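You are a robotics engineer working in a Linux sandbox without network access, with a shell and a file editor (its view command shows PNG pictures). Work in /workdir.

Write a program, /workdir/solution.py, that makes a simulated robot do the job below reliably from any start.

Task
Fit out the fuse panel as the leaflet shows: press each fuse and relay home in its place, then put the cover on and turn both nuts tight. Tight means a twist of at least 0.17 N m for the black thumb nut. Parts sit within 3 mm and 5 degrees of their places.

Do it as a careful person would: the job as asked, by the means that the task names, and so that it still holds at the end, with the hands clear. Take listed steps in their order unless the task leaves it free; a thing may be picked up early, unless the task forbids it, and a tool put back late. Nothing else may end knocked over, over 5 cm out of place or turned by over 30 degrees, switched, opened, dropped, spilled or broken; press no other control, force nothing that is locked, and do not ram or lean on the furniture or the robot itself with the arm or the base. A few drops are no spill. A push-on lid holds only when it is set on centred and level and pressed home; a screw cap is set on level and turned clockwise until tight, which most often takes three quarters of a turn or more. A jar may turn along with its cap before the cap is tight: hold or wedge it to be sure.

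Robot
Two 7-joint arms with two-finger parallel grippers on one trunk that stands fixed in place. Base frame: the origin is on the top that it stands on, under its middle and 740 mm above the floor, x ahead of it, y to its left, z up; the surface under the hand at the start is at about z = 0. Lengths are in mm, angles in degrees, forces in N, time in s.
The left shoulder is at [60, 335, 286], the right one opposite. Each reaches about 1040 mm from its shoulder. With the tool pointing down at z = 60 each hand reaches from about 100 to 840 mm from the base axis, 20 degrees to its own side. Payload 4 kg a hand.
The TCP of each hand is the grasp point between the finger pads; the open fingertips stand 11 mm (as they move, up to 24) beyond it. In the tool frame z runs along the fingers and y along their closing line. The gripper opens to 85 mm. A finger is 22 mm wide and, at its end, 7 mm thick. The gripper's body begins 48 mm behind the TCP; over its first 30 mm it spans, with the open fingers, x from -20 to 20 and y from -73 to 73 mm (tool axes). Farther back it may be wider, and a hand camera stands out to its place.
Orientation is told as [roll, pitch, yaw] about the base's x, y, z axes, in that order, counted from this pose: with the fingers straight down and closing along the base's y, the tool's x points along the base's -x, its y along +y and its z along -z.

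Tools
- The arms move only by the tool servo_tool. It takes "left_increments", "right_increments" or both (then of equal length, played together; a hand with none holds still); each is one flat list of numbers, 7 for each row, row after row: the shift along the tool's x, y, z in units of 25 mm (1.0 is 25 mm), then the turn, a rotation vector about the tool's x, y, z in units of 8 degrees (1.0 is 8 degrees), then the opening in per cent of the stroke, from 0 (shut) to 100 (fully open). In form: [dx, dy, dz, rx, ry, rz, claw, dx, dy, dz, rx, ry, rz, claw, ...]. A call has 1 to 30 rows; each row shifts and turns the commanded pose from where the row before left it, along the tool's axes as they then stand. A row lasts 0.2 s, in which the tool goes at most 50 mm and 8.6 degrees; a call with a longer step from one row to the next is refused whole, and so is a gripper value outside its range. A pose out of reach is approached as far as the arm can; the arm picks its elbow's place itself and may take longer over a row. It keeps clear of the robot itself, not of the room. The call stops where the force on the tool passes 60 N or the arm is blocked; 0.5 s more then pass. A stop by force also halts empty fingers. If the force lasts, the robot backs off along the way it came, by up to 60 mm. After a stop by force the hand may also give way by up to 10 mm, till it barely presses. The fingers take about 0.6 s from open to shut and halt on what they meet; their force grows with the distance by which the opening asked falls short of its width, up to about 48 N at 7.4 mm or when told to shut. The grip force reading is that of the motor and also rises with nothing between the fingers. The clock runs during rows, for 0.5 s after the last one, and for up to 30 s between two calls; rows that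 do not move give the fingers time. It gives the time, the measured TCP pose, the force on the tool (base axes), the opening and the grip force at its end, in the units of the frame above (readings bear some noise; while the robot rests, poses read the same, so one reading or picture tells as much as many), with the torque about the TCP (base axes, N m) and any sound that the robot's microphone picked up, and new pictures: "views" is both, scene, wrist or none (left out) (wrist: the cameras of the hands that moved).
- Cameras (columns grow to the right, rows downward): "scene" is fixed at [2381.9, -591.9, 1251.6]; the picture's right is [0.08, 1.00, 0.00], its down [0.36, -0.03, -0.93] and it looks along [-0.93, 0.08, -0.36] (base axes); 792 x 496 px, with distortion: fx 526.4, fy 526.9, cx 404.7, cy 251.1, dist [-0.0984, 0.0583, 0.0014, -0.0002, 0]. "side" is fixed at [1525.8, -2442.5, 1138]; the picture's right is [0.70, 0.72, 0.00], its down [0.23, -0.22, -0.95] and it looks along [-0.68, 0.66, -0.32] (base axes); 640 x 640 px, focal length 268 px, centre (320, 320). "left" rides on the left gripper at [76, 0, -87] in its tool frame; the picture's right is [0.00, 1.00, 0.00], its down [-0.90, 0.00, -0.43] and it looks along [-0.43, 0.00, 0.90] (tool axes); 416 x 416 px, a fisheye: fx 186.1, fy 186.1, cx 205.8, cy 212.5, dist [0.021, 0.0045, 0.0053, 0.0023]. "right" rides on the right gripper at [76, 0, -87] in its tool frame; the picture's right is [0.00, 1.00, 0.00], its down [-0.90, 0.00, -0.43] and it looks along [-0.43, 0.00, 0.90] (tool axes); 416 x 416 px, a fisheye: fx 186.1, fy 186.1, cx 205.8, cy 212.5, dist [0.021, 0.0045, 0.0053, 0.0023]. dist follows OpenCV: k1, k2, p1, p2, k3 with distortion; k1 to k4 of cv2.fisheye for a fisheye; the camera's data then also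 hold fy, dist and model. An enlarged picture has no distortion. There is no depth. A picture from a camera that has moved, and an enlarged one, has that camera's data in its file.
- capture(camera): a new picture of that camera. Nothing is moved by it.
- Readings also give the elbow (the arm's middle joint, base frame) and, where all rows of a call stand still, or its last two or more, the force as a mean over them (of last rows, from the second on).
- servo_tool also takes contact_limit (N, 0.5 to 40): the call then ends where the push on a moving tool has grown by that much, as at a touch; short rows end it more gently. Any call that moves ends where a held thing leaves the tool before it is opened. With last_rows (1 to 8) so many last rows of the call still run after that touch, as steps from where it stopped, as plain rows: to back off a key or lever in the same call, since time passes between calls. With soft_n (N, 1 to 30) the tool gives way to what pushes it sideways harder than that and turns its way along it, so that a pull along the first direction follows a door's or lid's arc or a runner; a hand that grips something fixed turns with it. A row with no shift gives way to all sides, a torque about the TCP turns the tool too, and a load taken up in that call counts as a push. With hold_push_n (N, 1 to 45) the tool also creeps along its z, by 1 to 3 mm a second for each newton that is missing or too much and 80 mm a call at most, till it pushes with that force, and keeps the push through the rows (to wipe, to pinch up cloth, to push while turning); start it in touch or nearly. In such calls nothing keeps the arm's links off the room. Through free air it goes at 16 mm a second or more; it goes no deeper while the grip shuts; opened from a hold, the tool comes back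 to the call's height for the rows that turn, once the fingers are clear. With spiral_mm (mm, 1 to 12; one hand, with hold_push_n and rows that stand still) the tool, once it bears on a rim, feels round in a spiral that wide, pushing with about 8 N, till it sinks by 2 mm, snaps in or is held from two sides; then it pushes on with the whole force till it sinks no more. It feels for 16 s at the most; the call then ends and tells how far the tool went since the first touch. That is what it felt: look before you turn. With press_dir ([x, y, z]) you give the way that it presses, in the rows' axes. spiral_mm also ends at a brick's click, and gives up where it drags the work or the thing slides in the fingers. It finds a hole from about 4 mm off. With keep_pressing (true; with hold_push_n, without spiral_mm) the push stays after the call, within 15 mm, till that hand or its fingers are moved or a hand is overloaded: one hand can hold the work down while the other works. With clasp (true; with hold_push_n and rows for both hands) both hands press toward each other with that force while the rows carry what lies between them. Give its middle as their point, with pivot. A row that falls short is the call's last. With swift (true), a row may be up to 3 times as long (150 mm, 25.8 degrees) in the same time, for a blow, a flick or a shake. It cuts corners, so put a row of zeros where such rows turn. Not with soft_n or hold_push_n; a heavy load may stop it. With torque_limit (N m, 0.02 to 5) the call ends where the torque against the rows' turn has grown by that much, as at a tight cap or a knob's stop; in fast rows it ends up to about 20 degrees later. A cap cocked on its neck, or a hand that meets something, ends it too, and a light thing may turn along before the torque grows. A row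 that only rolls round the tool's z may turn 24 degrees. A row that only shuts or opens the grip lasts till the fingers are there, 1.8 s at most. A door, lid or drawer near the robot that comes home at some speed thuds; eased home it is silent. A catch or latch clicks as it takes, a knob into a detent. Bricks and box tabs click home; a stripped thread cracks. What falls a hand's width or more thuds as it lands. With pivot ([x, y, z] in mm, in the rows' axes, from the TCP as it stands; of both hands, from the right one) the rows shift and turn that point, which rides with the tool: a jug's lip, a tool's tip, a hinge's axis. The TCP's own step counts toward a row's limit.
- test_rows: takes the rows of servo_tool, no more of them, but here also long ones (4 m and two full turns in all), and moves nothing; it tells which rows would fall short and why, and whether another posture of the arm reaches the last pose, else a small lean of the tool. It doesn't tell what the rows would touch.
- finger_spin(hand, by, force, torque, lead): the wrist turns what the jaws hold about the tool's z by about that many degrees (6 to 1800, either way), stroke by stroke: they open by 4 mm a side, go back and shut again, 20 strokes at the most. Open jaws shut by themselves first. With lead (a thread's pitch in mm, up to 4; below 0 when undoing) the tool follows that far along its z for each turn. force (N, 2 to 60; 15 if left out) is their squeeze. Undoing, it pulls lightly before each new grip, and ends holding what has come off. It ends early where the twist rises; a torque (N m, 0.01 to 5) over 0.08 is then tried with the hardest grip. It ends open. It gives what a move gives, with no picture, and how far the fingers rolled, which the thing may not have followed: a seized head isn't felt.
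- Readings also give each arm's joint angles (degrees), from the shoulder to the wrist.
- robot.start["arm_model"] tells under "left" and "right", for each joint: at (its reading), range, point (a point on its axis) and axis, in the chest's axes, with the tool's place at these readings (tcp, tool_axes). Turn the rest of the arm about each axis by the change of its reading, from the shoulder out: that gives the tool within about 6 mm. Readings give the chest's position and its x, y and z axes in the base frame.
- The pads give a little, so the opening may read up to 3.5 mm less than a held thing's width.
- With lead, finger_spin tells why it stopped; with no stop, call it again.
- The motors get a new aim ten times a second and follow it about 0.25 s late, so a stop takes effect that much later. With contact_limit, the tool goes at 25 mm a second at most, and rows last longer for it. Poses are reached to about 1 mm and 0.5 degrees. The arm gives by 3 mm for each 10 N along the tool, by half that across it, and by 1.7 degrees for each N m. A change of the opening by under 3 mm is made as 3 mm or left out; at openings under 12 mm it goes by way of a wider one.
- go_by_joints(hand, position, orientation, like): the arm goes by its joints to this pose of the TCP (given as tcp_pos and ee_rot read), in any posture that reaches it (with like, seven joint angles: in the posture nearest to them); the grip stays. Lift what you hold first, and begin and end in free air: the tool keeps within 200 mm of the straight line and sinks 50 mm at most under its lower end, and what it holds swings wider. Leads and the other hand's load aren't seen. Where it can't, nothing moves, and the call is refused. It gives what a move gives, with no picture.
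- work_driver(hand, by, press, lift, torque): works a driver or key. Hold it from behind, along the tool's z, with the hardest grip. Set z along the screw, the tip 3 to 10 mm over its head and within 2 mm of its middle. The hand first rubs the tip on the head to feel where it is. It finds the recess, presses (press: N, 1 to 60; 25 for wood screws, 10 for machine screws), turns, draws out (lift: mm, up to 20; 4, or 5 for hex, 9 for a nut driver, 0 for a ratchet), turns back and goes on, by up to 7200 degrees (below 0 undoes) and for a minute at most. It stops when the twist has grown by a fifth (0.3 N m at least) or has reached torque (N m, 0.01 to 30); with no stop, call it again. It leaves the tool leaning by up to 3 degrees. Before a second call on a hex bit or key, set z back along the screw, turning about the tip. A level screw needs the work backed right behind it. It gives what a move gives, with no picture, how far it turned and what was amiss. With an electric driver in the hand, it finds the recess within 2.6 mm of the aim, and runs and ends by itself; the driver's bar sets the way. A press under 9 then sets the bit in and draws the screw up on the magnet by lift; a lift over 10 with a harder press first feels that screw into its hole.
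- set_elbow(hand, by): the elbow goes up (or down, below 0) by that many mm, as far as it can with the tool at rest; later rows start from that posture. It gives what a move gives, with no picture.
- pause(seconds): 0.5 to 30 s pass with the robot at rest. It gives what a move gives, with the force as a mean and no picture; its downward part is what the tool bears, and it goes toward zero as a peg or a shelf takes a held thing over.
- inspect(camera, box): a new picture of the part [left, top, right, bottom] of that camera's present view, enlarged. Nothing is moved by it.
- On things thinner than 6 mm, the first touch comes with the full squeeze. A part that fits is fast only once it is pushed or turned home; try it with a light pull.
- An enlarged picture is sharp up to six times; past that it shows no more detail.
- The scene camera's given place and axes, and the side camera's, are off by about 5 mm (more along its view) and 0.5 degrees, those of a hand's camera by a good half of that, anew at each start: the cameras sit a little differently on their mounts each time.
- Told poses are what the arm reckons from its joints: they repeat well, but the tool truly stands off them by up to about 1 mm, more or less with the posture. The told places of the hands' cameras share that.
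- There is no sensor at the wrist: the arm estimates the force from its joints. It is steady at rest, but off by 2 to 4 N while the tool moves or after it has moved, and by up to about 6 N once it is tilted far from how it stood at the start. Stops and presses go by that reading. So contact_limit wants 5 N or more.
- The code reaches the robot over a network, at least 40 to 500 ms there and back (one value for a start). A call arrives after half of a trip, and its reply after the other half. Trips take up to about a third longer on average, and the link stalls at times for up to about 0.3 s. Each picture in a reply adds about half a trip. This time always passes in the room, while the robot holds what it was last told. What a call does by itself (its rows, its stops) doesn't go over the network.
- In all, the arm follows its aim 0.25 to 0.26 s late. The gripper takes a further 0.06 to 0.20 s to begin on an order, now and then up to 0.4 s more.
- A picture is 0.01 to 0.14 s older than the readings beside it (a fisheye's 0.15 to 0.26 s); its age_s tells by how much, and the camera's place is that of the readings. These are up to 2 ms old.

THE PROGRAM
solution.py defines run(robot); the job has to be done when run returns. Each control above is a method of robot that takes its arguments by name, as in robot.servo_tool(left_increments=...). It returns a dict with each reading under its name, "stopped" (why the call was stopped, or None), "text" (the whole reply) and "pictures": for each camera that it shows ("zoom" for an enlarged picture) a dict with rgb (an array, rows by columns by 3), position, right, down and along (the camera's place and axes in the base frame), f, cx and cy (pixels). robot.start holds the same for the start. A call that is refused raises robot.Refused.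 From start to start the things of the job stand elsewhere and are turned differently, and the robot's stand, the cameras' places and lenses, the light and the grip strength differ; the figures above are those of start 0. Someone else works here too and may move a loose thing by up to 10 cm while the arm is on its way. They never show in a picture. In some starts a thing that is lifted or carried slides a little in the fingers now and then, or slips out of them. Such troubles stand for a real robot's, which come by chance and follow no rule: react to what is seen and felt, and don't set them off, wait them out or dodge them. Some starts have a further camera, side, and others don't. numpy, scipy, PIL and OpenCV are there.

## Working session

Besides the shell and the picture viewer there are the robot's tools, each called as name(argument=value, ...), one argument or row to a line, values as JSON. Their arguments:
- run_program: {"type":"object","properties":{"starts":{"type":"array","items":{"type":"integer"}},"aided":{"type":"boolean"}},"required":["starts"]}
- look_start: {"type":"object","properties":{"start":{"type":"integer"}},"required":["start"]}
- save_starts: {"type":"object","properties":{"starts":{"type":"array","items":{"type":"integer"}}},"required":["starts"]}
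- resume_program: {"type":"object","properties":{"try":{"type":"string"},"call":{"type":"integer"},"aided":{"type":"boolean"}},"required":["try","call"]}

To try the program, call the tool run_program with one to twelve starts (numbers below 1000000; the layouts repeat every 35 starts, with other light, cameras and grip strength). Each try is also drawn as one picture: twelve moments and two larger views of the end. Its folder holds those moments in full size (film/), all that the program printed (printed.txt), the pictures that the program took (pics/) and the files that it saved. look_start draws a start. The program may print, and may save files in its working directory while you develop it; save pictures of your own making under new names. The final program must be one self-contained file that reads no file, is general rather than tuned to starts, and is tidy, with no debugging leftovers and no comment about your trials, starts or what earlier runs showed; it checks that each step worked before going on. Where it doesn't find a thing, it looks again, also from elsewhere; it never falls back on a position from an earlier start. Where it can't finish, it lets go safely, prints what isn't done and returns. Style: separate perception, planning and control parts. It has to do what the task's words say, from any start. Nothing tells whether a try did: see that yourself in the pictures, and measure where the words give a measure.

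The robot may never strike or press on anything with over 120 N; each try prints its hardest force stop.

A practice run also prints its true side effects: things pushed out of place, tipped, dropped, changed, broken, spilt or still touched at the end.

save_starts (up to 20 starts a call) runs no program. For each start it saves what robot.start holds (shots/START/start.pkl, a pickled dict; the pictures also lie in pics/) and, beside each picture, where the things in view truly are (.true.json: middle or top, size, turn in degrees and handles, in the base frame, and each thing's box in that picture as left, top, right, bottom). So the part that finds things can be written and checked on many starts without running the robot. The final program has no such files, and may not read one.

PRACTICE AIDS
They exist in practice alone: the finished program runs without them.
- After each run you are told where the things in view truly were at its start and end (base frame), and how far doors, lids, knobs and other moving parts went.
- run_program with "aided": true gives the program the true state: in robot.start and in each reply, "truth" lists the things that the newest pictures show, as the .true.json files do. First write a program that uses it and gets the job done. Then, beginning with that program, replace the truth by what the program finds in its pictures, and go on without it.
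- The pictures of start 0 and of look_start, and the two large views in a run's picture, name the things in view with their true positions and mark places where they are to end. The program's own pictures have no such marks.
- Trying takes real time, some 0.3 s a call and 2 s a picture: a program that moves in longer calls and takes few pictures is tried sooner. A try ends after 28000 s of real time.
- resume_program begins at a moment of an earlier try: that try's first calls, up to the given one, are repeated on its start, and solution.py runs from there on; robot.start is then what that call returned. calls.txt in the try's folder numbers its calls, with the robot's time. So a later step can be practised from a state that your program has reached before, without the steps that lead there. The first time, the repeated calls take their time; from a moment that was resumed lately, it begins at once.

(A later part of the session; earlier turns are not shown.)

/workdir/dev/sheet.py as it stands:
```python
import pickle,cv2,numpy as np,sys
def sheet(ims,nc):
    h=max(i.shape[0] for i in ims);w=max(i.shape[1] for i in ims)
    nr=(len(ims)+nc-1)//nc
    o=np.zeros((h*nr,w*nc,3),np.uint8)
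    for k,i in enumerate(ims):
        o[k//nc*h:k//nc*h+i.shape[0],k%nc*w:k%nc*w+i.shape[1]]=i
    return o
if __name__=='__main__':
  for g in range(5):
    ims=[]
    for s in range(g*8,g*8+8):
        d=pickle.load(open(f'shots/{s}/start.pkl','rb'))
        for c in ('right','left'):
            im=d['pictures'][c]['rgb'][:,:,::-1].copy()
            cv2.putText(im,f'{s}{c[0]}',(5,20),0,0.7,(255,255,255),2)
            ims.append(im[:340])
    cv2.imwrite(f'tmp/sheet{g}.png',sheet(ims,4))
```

View /workdir/tmp/a.png

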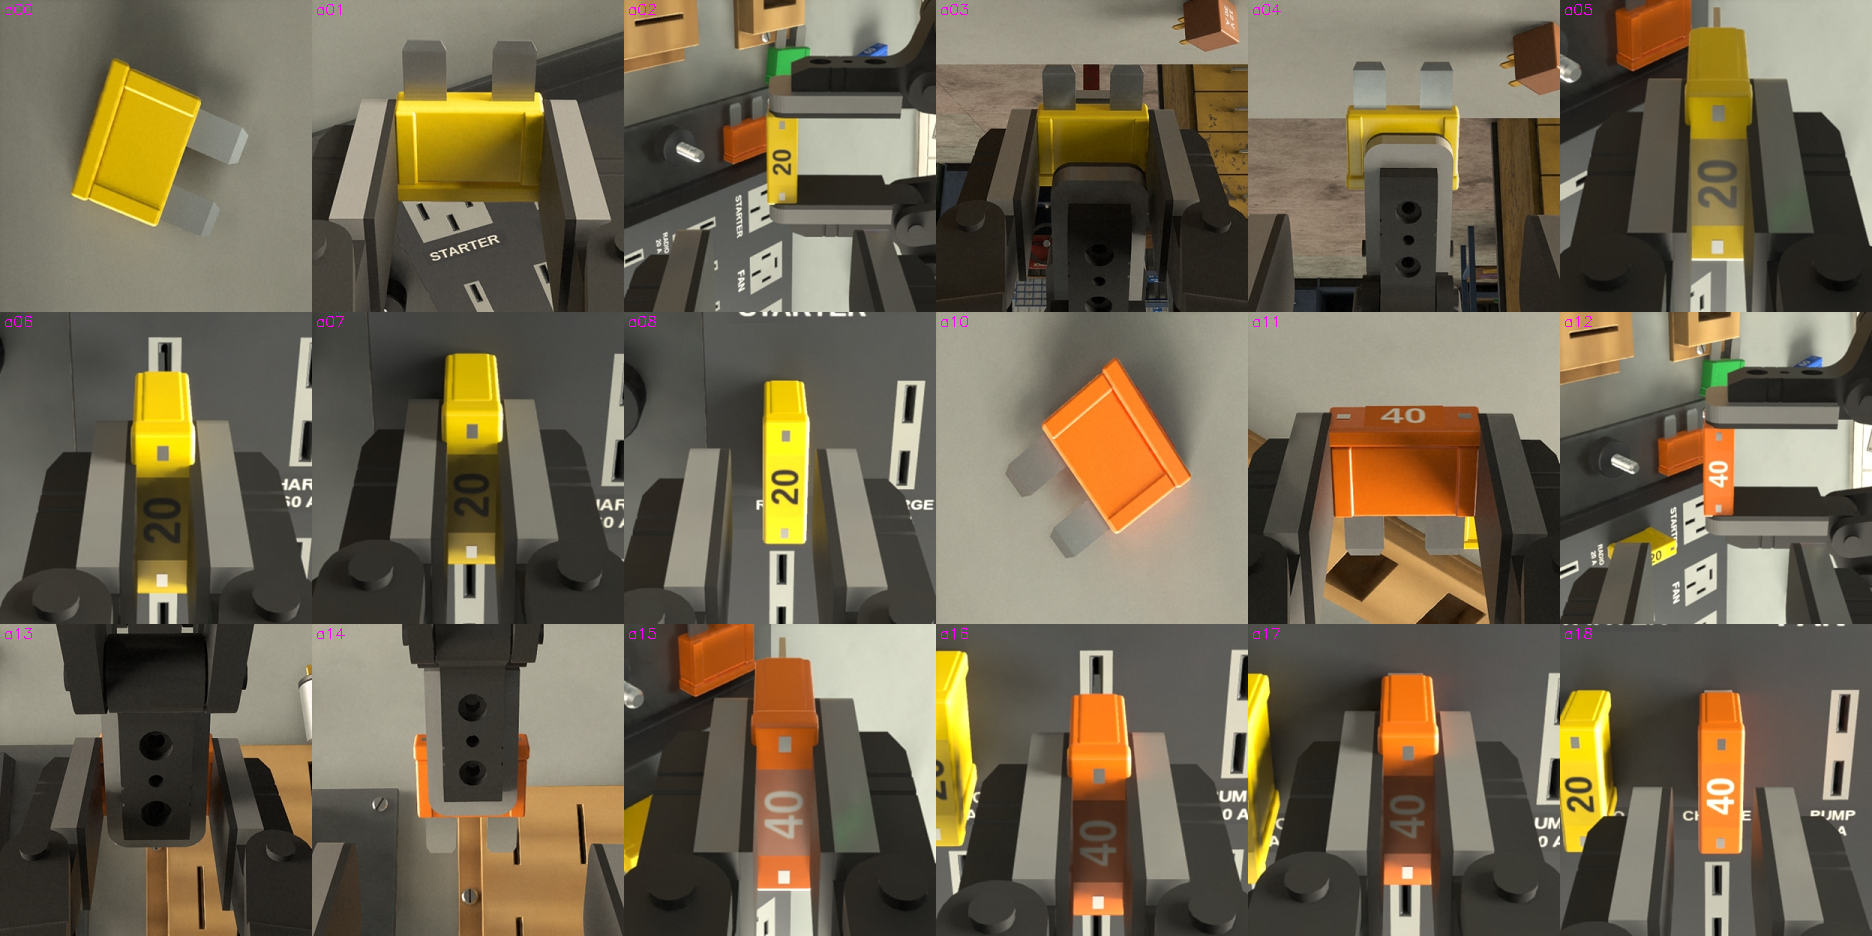

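```bash
cd /workdir && ls && ls dev dev/src runs
```

```text
dev
pics
runs
shots
solution.py
start0
tmp
dev:
ba.py
base.py
exp_motion.py
m.py
mos.py
sheet.py
src
u.py

dev/src:
a_head.py

runs:
003_start0
004_start0
004_start1
004_start2
005_start1
005_start10
005_start7
006_start0
006_start11
006_start12
006_start13
006_start14
006_start2
006_start3
006_start4
006_start5
006_start6
006_start8
006_start9
007_start15
007_start16
007_start17
007_start18
007_start19
007_start20
007_start21
007_start22
007_start23
007_start24
008_start25
008_start26
008_start27
008_start28
008_start29
008_start30
008_start31
008_start32
008_start33
008_start34
009_start0
010_start0
```

```bash
cd /workdir && cat dev/src/a_head.py && cat dev/exp_motion.py && cat dev/u.py
```

```text
"""Fit out the fuse panel: relays, fuses, cover and thumb nuts, in the leaflet's order.

The parts lie on their sides, so one hand picks a part from above and passes it to the other, which
takes it by its head and presses it home. Lengths are in mm, angles in degrees, poses are 4x4
matrices in the base frame unless a name says otherwise.
"""
import itertools
from dataclasses import dataclass, field

import cv2
import numpy as np
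from scipy import ndimage
from scipy.optimize import least_squares
from scipy.spatial.transform import Rotation

# ======================================================================================
# Geometry
# ======================================================================================

X, Y, Z = np.eye(3)
DOWN = np.diag([-1.0, 1.0, -1.0])


def unit(v):
    return v / np.maximum(np.linalg.norm(v, axis=-1, keepdims=True), 1e-9)


def turn(axis, degrees):
    """Rotation matrix (or a stack of them) about a unit axis."""
    return Rotation.from_rotvec(np.multiply.outer(degrees, axis), degrees=True).as_matrix()


def rotvec(R):
    return Rotation.from_matrix(R).as_rotvec(degrees=True)


def swing(a, b):
    """The shortest rotation that takes direction a to direction b."""
    return turn(unit(np.cross(a, b)), angle_between(a, b))


def angle_between(a, b):
    return np.degrees(np.arccos(np.clip(np.sum(unit(a) * unit(b), axis=-1), -1, 1)))


def heading(v):
    return np.degrees(np.arctan2(v[1], v[0]))


def pose(p=(0, 0, 0), R=np.eye(3)):
    """Pose (or a stack of them) from positions and rotations."""
    p, R = np.asarray(p, float), np.asarray(R, float)
    T = np.zeros(np.broadcast_shapes(p.shape[:-1], R.shape[:-2]) + (4, 4))
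    T[..., :3, :3], T[..., :3, 3], T[..., 3, 3] = R, p, 1
    return T


def inverse(T):
    return np.linalg.inv(T)


def place(T, points):
    """Points given in the frame T (or in each of a stack), seen from outside."""
    points = np.asarray(points, float)
    moved = points @ np.swapaxes(T[..., :3, :3], -1, -2)
    return moved + (T[..., :3, 3] if points.ndim == 1 else T[..., None, :3, 3])


def shifted(T, by):
    return pose(T[..., :3, 3] + by, T[..., :3, :3])


def at_height(T, z):
    return shifted(T, (z - T[2, 3]) * Z)


def nudged(T, step):
    """T shifted by step[:3] and turned about its own origin by the rotation vector step[3:]."""
    R = Rotation.from_rotvec(step[..., 3:], degrees=True).as_matrix()
    return pose(T[..., :3, 3] + step[..., :3], R @ T[..., :3, :3])


def difference(T, start):
    """The step for which nudged(start, step) is T."""
    return np.r_[T[:3, 3] - start[:3, 3], rotvec(T[:3, :3] @ start[:3, :3].T)]


def apart(A, B):
    """Distance and angle between two poses."""
    step = difference(A, B)
    return np.linalg.norm(step[:3]), np.linalg.norm(step[3:])


def tool_axes(yaw, pointing=-Z):
    """Tool orientation: fingers down, turned by yaw, then leant to point the given way."""
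    return swing(-Z, np.asarray(pointing, float)) @ turn(Z, yaw) @ DOWN


def grid(*axes):
    return np.stack(np.meshgrid(*axes, indexing="ij"), -1).reshape(-1, len(axes)).astype(float)


class Kinematics:
    def __init__(self, model, chest):
        self.rest = np.array(model["at"], float)
        self.low, self.high = np.array(model["range"], float).T
        self.points = place(chest, model["point"])
        self.axes = unit(np.array(model["axis"], float) @ chest[:3, :3].T)
        self.tool = chest @ pose(model["tcp"], Rotation.from_matrix(np.transpose(model["tool_axes"])).as_matrix())
    def forward(self, q):
        turns = Rotation.from_rotvec(self.axes * (q - self.rest)[:, None], degrees=True).as_matrix()
        R, p, points, axes = np.eye(3), np.zeros(3), [], []
        for point, axis, own in zip(self.points, self.axes, turns):
            points.append(R @ point + p)
            axes.append(R @ axis)
            R = R @ own
            p = points[-1] - R @ point
        return pose(p, R) @ self.tool, np.array(points), np.array(axes)
    def follow(self, q, path):
        out=[]
        for goal in path:
            for _ in range(3):
                T, points, axes = self.forward(q)
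                J = np.vstack([np.radians(np.cross(axes, T[:3, 3] - points)).T, 5 * axes.T])
                e = difference(goal, T) * [1, 1, 1, 5, 5, 5]
                q = q + J.T @ np.linalg.solve(J @ J.T + 0.05 * np.eye(6), e)
            out.append(q)
        return np.array(out)
import pickle,time,builtins
_log=open('log.txt','w')
np.set_printoptions(precision=2,suppress=True,linewidth=200)
def log(*a): builtins.print(*a,file=_log,flush=True)
def cam_R(p): return np.array([p['right'],p['down'],p['along']],float)
def fish_px(lens,xy):
    xy=np.atleast_2d(xy).astype(float);r=np.maximum(np.hypot(*xy.T),1e-9);t=np.arctan(r);k=lens['dist']
    td=t*(1+k[0]*t**2+k[1]*t**4+k[2]*t**6+k[3]*t**8)
    return xy*(td/r)[:,None]*[lens['f'],lens['fy']]+[lens['cx'],lens['cy']]
def fish_xy(lens,px):
    q=(np.atleast_2d(px)-[lens['cx'],lens['cy']])/[lens['f'],lens['fy']];td=np.maximum(np.hypot(*q.T),1e-9);t=td.copy();k=lens['dist']
    for _ in range(8): t=td/(1+k[0]*t**2+k[1]*t**4+k[2]*t**6+k[3]*t**8)
    return q*(np.tan(np.minimum(t,1.5))/td)[:,None]
def box_for(lens,c,half):
    def res(v):
        q=fish_xy(lens,v[:2]+v[2]*np.array([[-1,-1],[1,-1],[1,1],[-1,1],[0,-1],[0,1],[1,0],[-1,0]]));lo,hi=q.min(0),q.max(0)
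        return [*((lo+hi)/2-c),(hi-lo).max()/2-half]
    v=least_squares(res,[*fish_px(lens,c)[0],10.]).x
    return [int(round(x)) for x in np.clip([v[0]-v[2],v[1]-v[2],v[0]+v[2],v[1]+v[2]],0,416)]
def tip(w):
    return 24.3-57.15+np.sqrt(57.15**2-(w/2-5.4)**2)
class Arm:
    def __init__(s,robot,h):
        s.r=robot;s.h=h;s.w=85;st=robot.start
        s.kin=Kinematics(st['arm_model'][h],pose(st['chest position'],np.transpose(st['chest axes'])));s.read(st)
    def read(s,r):
        s.last=r;s.T=pose(r[s.h+'_tcp_pos'],Rotation.from_euler('xyz',r[s.h+'_ee_rot'],degrees=True).as_matrix()@DOWN)
        s.q=np.array(r[s.h+'_joint angles']);s.F=np.array(r[s.h+'_force']);s.width=r[s.h+'_grip_width']
    def path(s,G,step):
        R0,R1=s.T[:3,:3],G[:3,:3];sw=swing(R0[:,2],R1[:,2]);tw=rotvec((sw@R0).T@R1)[2];sv=rotvec(sw);best=None
        for t in (tw,tw-360*np.sign(tw)):
            n=int(max(1,np.ceil(apart(G,s.T)[0]/step),np.ceil(np.hypot(t,np.linalg.norm(sv))/8.3)))
            u=np.arange(1,n+1)/n
            P=pose(s.T[:3,3]+u[:,None]*(G-s.T)[:3,3],turn(sv,u)@R0@turn(Z,u*t));Q=s.kin.follow(s.q,P)
            over=max(0,np.abs(Q[:,6]).max()-170)
            if best is None or over<best[0]: best=(over,P,Q)
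            if over==0:break
        return best[1:]
    def rows(s,P):
        out=[];T=s.T
        for G in P:
            D=inverse(T)@G;out.append([*(D[:3,3]/25),*(rotvec(D[:3,:3])/8),s.w/85*100]);T=G
        return out
    def send(s,rows,**kw):
        for i in range(0,len(rows),30):
            s.read(s.r.servo_tool(**{s.h+'_increments':[float(x) for r in rows[i:i+30] for x in r]},**kw))
            ex=[l for l in s.last['text'].split('\n') if not l.startswith(('left_','right_','chest','t:'))]
            if ex: log('   TEXT',ex)
            if s.last['stopped']: log('   STOP',s.last['stopped']);break
    def move(s,G,w=None,step=45,**kw):
        if w is not None:s.w=w
        P,Q=s.path(G,step);s.send(s.rows(P),**kw)
        log(s.h,'t',s.last['t'],'to',G[:3,3],'err',difference(s.T,G),'F',s.F,'w',s.width,*(('q',s.q.round(),'dq',(s.q-Q[-1]).round()) if len(P)>2 else ()))
    def fine(s,G,n=3):
        for _ in range(n):
            s.move(G)
            if apart(s.T,G)[0]<.2:break
    def grip(s,w):
        s.w=w;s.send([[0]*6+[w/85*100]]);log(s.h,'t',s.last['t'],'grip',w,s.width,s.last[s.h+'_finger_force'],'F',s.F,s.T[:3,3])
    def shot(s,name,pt,half):
        st=s.r.start;lens=st['pictures'][s.h];T0=pose(st[s.h+'_tcp_pos'],Rotation.from_euler('xyz',st[s.h+'_ee_rot'],degrees=True).as_matrix()@DOWN)
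        q=place(inverse(s.T@inverse(T0)@pose(lens['position'],cam_R(lens).T)),pt)
        r=s.r.inspect(camera=s.h,box=box_for(lens,q[:2]/q[2],half/q[2]));p=r['pictures']['zoom'];p['T']=s.T
        cv2.imwrite(name+'.png',p['rgb'][:,:,::-1]);pickle.dump(p,open(name+'.pkl','wb'))
        tr=r.get('truth') or []
        if isinstance(tr,dict): tr=tr.get('things',tr)
        log('   shot',name,[(t['name'],t['centre'],t['yaw'],t['tilt']) for t in tr if np.linalg.norm(np.array(t['centre'])-pt)<40])
import json,glob,cv2,numpy as np,os,sys,pickle
sys.path.insert(0,'/workdir/dev')
from sheet import sheet
def load(f):
    p=json.load(open(f[:-4]+'.json'));p={k:(np.array(v,float) if isinstance(v,list) else v) for k,v in p.items()}
    p['rgb']=cv2.imread(f)[:,:,::-1].copy();p['file']=f;return p
def zooms(d): return [load(f) for f in sorted(glob.glob(d+'/pics/*_zoom.png'),key=lambda f:int(os.path.basename(f).split('_')[0]))]
def proj(p,X):
    q=(np.array(X,float)-p['position'])@np.array([p['right'],p['down'],p['along']]).T
    return q[...,:2]/q[...,2:]*p['f']+[p['cx'],p['cy']]
def ortho(ps,x0,x1,y0,y1,s=1.5,z=5):
    X,Y=np.meshgrid(np.arange(x0,x1,1/s),np.arange(y1,y0,-1/s));P=np.dstack([X,Y,X*0+z])
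    o=np.zeros(X.shape+(3,),np.uint8);best=np.full(X.shape,1e9)
    for p in ps:
        uv=proj(p,P).astype(np.float32);ok=(uv>1).all(-1)&(uv<414).all(-1)
        d=np.hypot(X-p['position'][0],Y-p['position'][1])+2e5/p['f'];ok&=d<best
        im=cv2.remap(p['rgb'][:,:,::-1],uv,None,cv2.INTER_LINEAR);o[ok]=im[ok];best[ok]=d[ok]
    return o
def survey_dir(s): return sorted(glob.glob(f'/workdir/runs/00[5-8]_start{s}'))[-1]
def truth(s):
    T={}
    for f in glob.glob(f'/workdir/shots/{s%35}/pics/*.true.json'):
        for t in json.load(open(f))['things']: T[(t['name'],tuple(t['centre']))]=t
    return list(T.values())
from scipy.spatial.transform import Rotation as Rot
def cR(p): return np.array([p['right'],p['down'],p['along']])
def cal(p,v):
    q=dict(p);R=Rot.from_rotvec(v[3:6]).as_matrix()@cR(p);q['right'],q['down'],q['along']=R;q['position']=p['position']+cR(p).T@v[:3];return q
def p9(n,panel=True):
    p=cal(pickle.load(open(f'/workdir/runs/009_start0/{n}.pkl','rb')),np.load('/workdir/tmp/cal9.npy'))
    if panel:
        R=Rot.from_euler('z',-0.2,degrees=True).as_matrix()
        p['position']=(p['position']-[579.85,-40.04,0])@R
        for k in ('right','down','along'): p[k]=p[k]@R
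    return p
def ray(p,uv): return np.r_[(np.array(uv)-[p['cx'],p['cy']])/p['f'],1]@cR(p)
def atz(p,uv,z,ax=2): r=ray(p,uv);return p['position']+r*(z-p['position'][ax])/r[ax]
def boxe(x0,x1,y0,y1,z0,z1):
    V=np.array([[x,y,z] for x in(x0,x1) for y in (y0,y1) for z in (z0,z1)],float)
    return [(V[a],V[a|b]) for a in range(8) for b in (1,2,4) if not a&b]
def circ(x,y,z,r):
    a=np.linspace(0,2*np.pi,25);P=np.c_[x+r*np.cos(a),y+r*np.sin(a),a*0+z];return list(zip(P[:-1],P[1:]))
def over(p,E,s=1.5,col=(255,0,255)):
    im=cv2.resize(p['rgb'][:,:,::-1],None,fx=s,fy=s,interpolation=cv2.INTER_CUBIC)
    im=(255*(im/255)**.75).astype(np.uint8);o=im.copy()
    for a,b in E:
        uv=((proj(p,[a,b])+.5)*s-.5)*16
        if np.abs(uv).max()<1e6: cv2.line(o,tuple(uv[0].astype(int)),tuple(uv[1].astype(int)),col,1,cv2.LINE_AA,4)
    return cv2.addWeighted(im,.5,o,.5,0)
np.set_printoptions(precision=2,suppress=True,linewidth=160)
def tri(*obs):
    A=0;b=0
    for p,uv in obs:
        r=ray(p,uv);r/=np.linalg.norm(r);M=np.eye(3)-np.outer(r,r);A=A+M;b=b+M@p['position']
    return np.linalg.solve(A,b)
```

View /workdir/start0/pics/000_scene.png

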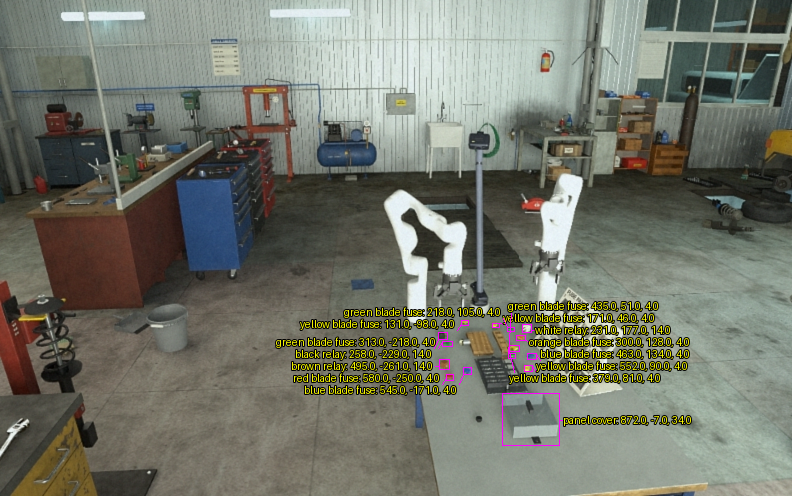

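```bash
cd /workdir && cat dev/ba.py && sed -n '/^def run/,$p' solution.py && ls runs/010_start0 runs/009_start0 && cat dev/m.py dev/sheet.py
```

```text
import sys;sys.path.insert(0,'dev')
from u import *
from scipy.optimize import least_squares
from scipy.spatial.transform import Rotation as Rot
d='runs/009_start0'
ps=[pickle.load(open(f,'rb')) for f in sorted(glob.glob(d+'/p??.pkl'))]
def cR(p): return np.array([p['right'],p['down'],p['along']])
C=np.array([581,-42.])
G=np.array([(x,y) for y in (-4,-52) for x in np.arange(6)*28-70]+[(x,47) for x in np.arange(4)*45-67.5])
def blobs(p,z=20,s=6):
    o=ortho([p],470,690,-130,50,s,z);g=o.mean(2)
    bg=np.median(g[g>0][::7]);
    lo=np.percentile(g[200:-200,200:-200][g[200:-200,200:-200]>0],40);hi=np.percentile(g[200:-200,200:-200],94)
    cs,_=cv2.findContours((g>(lo+hi)/2).astype(np.uint8),cv2.RETR_LIST,cv2.CHAIN_APPROX_NONE);out=[]
    for c in cs:
        (x,y),(w,h),a=cv2.minAreaRect(c);w,h=sorted((w/s,h/s));m=cv2.moments(c)
        if m['m00']<100*s*s or m['m00']/s/s/w/h<.9 or h>40: continue
        if g[np.clip(c[:,0,1][:,None]+[-4,4,0,0],0,g.shape[0]-1),np.clip(c[:,0,0][:,None]+[0,0,-4,4],0,g.shape[1]-1)].min()==0: continue
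        X=[470+m['m10']/m['m00']/s,50-m['m01']/m['m00']/s,z];out.append((X,w,h))
    return out
obs=[];sz=[]
for i,p in enumerate(ps):
    for X,w,h in blobs(p):
        dd=np.linalg.norm(G+C-X[:2],axis=1);j=dd.argmin()
        if dd[j]<12: obs.append((i,j,proj(p,X)));sz.append((j,w,h))
sz=np.array(sz);print(len(obs),np.median(sz[sz[:,0]<12],0),np.median(sz[sz[:,0]>=12],0))
def cal(p,v):
    q=dict(p);R=Rot.from_rotvec(v[3:6]).as_matrix()@cR(p);q['right'],q['down'],q['along']=R;q['position']=p['position']+cR(p).T@v[:3];return q
def res(v):
    r=[]
    for i,j,uv in obs:
        q=cal(ps[i],v);X=np.r_[v[7+2*j:9+2*j],v[6]]
        r.append((proj(q,X)-uv)*np.linalg.norm(X-q['position'])/q['f'])
    return np.ravel(r)
o=least_squares(res,np.r_[np.zeros(6),20,(G+C).ravel()]);v=o.x
np.set_printoptions(precision=2,suppress=True,linewidth=150)
print(v[:3],np.degrees(v[3:6]),v[6]);P=v[7:].reshape(-1,2);print(P.T);r=o.fun.reshape(-1,2);print('rms',r.std())
I=np.array([o[0] for o in obs])
for i in range(len(ps)): print(i,(I==i).sum(),r[I==i].mean(0),r[I==i].std(0), ps[i]['R'].T@(ps[i]['position']-ps[i]['tcp']))
np.save('tmp/cal9.npy',v[:6])
def run(robot):
    L=Arm(robot,'left');R=Arm(robot,'right');t0=time.time()
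    PAN=pose([579.85,-40.04,0],turn(Z,-.2))
    G=pose([450,-250,200],DOWN)
    for i in range(5): R.move(G)
    for d in (.3,.3,-.3,-.3,.6,-.6): G=shifted(G,[d,0,0]);R.move(G)
    for k,(c,yaw,slot,flip) in enumerate((([552,90],-111,(-70,0),0),([300,128],-53,(-42,0),1))):
        L.move(pose([c[0]+76,c[1],120],DOWN),w=45);L.shot(f'a{k}0',[*c,4],35)
        rgb=pickle.load(open(f'a{k}0.pkl','rb'));m=cv2.cvtColor(rgb['rgb'],cv2.COLOR_RGB2HSV)[...,1]>130
        v,u=np.nonzero(m);d=np.c_[(u-rgb['cx'])/rgb['f'],(v-rgb['cy'])/rgb['f'],u*0+1]@cam_R(rgb);P=rgb['position']+d*((8-rgb['position'][2])/d[:,2:])
        (x,y),(w,h),a=cv2.minAreaRect(P[:,:2].astype(np.float32));a=a if w<h else a+90
        ax=turn(Z,a)@X
        if ax@[(0,1,0),(0,-1,0)][k]<0: ax=-ax
        body=np.r_[c,4.45]-6.35*ax;log('part',x,y,body,heading(ax))
        part=pose(body,np.c_[np.cross(Z,ax),Z,ax])
        G=pose([*body[:2],tip(29)+1],tool_axes(heading(ax)+180*(1-flip)))
        L.move(shifted(G,30*Z),w=40);L.fine(shifted(G,15*Z));L.move(G,contact_limit=8);L.grip(0)
        held=inverse(L.T)@part;held[1,3]=0
        L.move(shifted(G,100*Z));L.shot(f'a{k}1',(L.T@held)[:3,3],30)
        zb=unit(np.array([0,1,-1.]));H=pose([420,-80,130],np.c_[np.cross([0,.7071,.7071],zb),[0,.7071,.7071],zb]);H[:3,:3]=Rotation.from_matrix(H[:3,:3]).as_matrix()
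        inB=pose([0,0,tip(9)-16+10.8]);GB=H@inverse(inB)
        R.move(GB@pose([0,0,-70]),w=28)
        L.fine(H@inverse(held));R.shot(f'a{k}2',H[:3,3],50)
        R.fine(GB@pose([0,0,-22]));R.move(GB,contact_limit=8);L.shot(f'a{k}3',H[:3,3],40)
        R.grip(0);L.grip(45);L.move(L.T@pose([0,0,-50]));L.shot(f'a{k}4',H[:3,3],40)
        R.shot(f'a{k}5',H[:3,3],25)
        L.move(pose([350,200,330],tool_axes(90)))
        S=PAN@pose([*slot,24+10.8],tool_axes(-90))@inverse(inB)
        R.move(shifted(S,60*Z));R.fine(shifted(S,16*Z),4);R.shot(f'a{k}6',(R.T@inB)[:3,3]-8*Z,28)
        for z in (11,8,5,2,0,-2,-4,-6,-8):
            R.move(shifted(S,z*Z))
            if R.F[2]>35:break
        R.shot(f'a{k}7',(R.T@inB)[:3,3],28)
        R.send([[0]*7]*8,hold_push_n=40);log(difference(R.T,S),R.F)
        R.grip(15);R.move(shifted(S,50*Z));R.shot(f'a{k}8',(S@inB)[:3,3],35)
        R.move(pose([420,-280,200],tool_axes(0)));log('real',time.time()-t0)
runs/009_start0:
c0.pkl
c0.png
c1.pkl
c1.png
calls.txt
cc0.pkl
cc0.png
cc1.pkl
cc1.png
ccc0.pkl
ccc0.png
ccc1.pkl
ccc1.png
film
film.png
g0_040.pkl
g0_040.png
g0_far.pkl
g0_far.png
g90_000.pkl
g90_000.png
g90_020.pkl
g90_020.png
g90_030.pkl
g90_030.png
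g90_040.pkl
g90_040.png
g90_060.pkl
g90_060.png
g90_100.pkl
g90_100.png
log.txt
o_black0.pkl
o_black0.png
o_black1.pkl
o_black1.png
o_brown0.pkl
o_brown0.png
o_brown1.pkl
o_brown1.png
o_flash0.pkl
o_flash0.png
o_flash1.pkl
o_flash1.png
o_nut0.pkl
o_nut0.png
o_nut1.pkl
o_nut1.png
o_red0.pkl
o_red0.png
o_red1.pkl
o_red1.png
p00.pkl
p00.png
p01.pkl
p01.png
p04.pkl
p04.png
p05.pkl
p05.png
p06.pkl
p06.png
p07.pkl
p07.png
p10.pkl
p10.png
p11.pkl
p11.png
p12.pkl
p12.png
p13.pkl
p13.png
p16.pkl
p16.png
p17.pkl
p17.png
p18.pkl
p18.png
p19.pkl
p19.png
pics
printed.txt
r0.pkl
r0.png
r1.pkl
r1.png
r2.pkl
r2.png
rr0.pkl
rr0.png
rr1.pkl
rr1.png
rr2.pkl
rr2.png
s02.pkl
s02.png
s03.pkl
s03.png
s08.pkl
s08.png
s09.pkl
s09.png
s14.pkl
s14.png
s15.pkl
s15.png
s20.pkl
s20.png
s21.pkl
s21.png
solution.py
start.pkl

runs/010_start0:
a00.pkl
a00.png
a01.pkl
a01.png
a02.pkl
a02.png
a03.pkl
a03.png
a04.pkl
a04.png
a05.pkl
a05.png
a06.pkl
a06.png
a07.pkl
a07.png
a08.pkl
a08.png
a10.pkl
a10.png
a11.pkl
a11.png
a12.pkl
a12.png
a13.pkl
a13.png
a14.pkl
a14.png
a15.pkl
a15.png
a16.pkl
a16.png
a17.pkl
a17.png
a18.pkl
a18.png
calls.txt
film
film.png
log.txt
pics
printed.txt
solution.py
import sys,cv2,numpy as np,os
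sys.path.insert(0,'/workdir/dev')
from sheet import sheet
# usage: m.py out ncols scale files...
out,nc,sc=sys.argv[1],int(sys.argv[2]),float(sys.argv[3])
ims=[]
for f in sys.argv[4:]:
    im=cv2.imread(f);im=cv2.resize(im,None,fx=sc,fy=sc,interpolation=cv2.INTER_CUBIC if sc>1 else cv2.INTER_AREA)
    cv2.putText(im,os.path.basename(f)[:-4],(3,14),0,0.5,(255,0,255),1);ims.append(im)
cv2.imwrite(out,sheet(ims,nc))
import pickle,cv2,numpy as np,sys
def sheet(ims,nc):
    h=max(i.shape[0] for i in ims);w=max(i.shape[1] for i in ims)
    nr=(len(ims)+nc-1)//nc
    o=np.zeros((h*nr,w*nc,3),np.uint8)
    for k,i in enumerate(ims):
        o[k//nc*h:k//nc*h+i.shape[0],k%nc*w:k%nc*w+i.shape[1]]=i
    return o
if __name__=='__main__':
  for g in range(5):
    ims=[]
    for s in range(g*8,g*8+8):
        d=pickle.load(open(f'shots/{s}/start.pkl','rb'))
        for c in ('right','left'):
            im=d['pictures'][c]['rgb'][:,:,::-1].copy()
            cv2.putText(im,f'{s}{c[0]}',(5,20),0,0.7,(255,255,255),2)
            ims.append(im[:340])
    cv2.imwrite(f'tmp/sheet{g}.png',sheet(ims,4))
```

```bash
cd /workdir && python dev/m.py tmp/a.png 5 0.75 runs/009_start0/o_*.png runs/009_start0/c0.png runs/009_start0/c1.png runs/009_start0/cc0.png runs/009_start0/ccc0.png runs/009_start0/p00.png && python dev/m.py tmp/b.png 6 0.62 runs/010_start0/a??.png
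```

```text
(no output)
```

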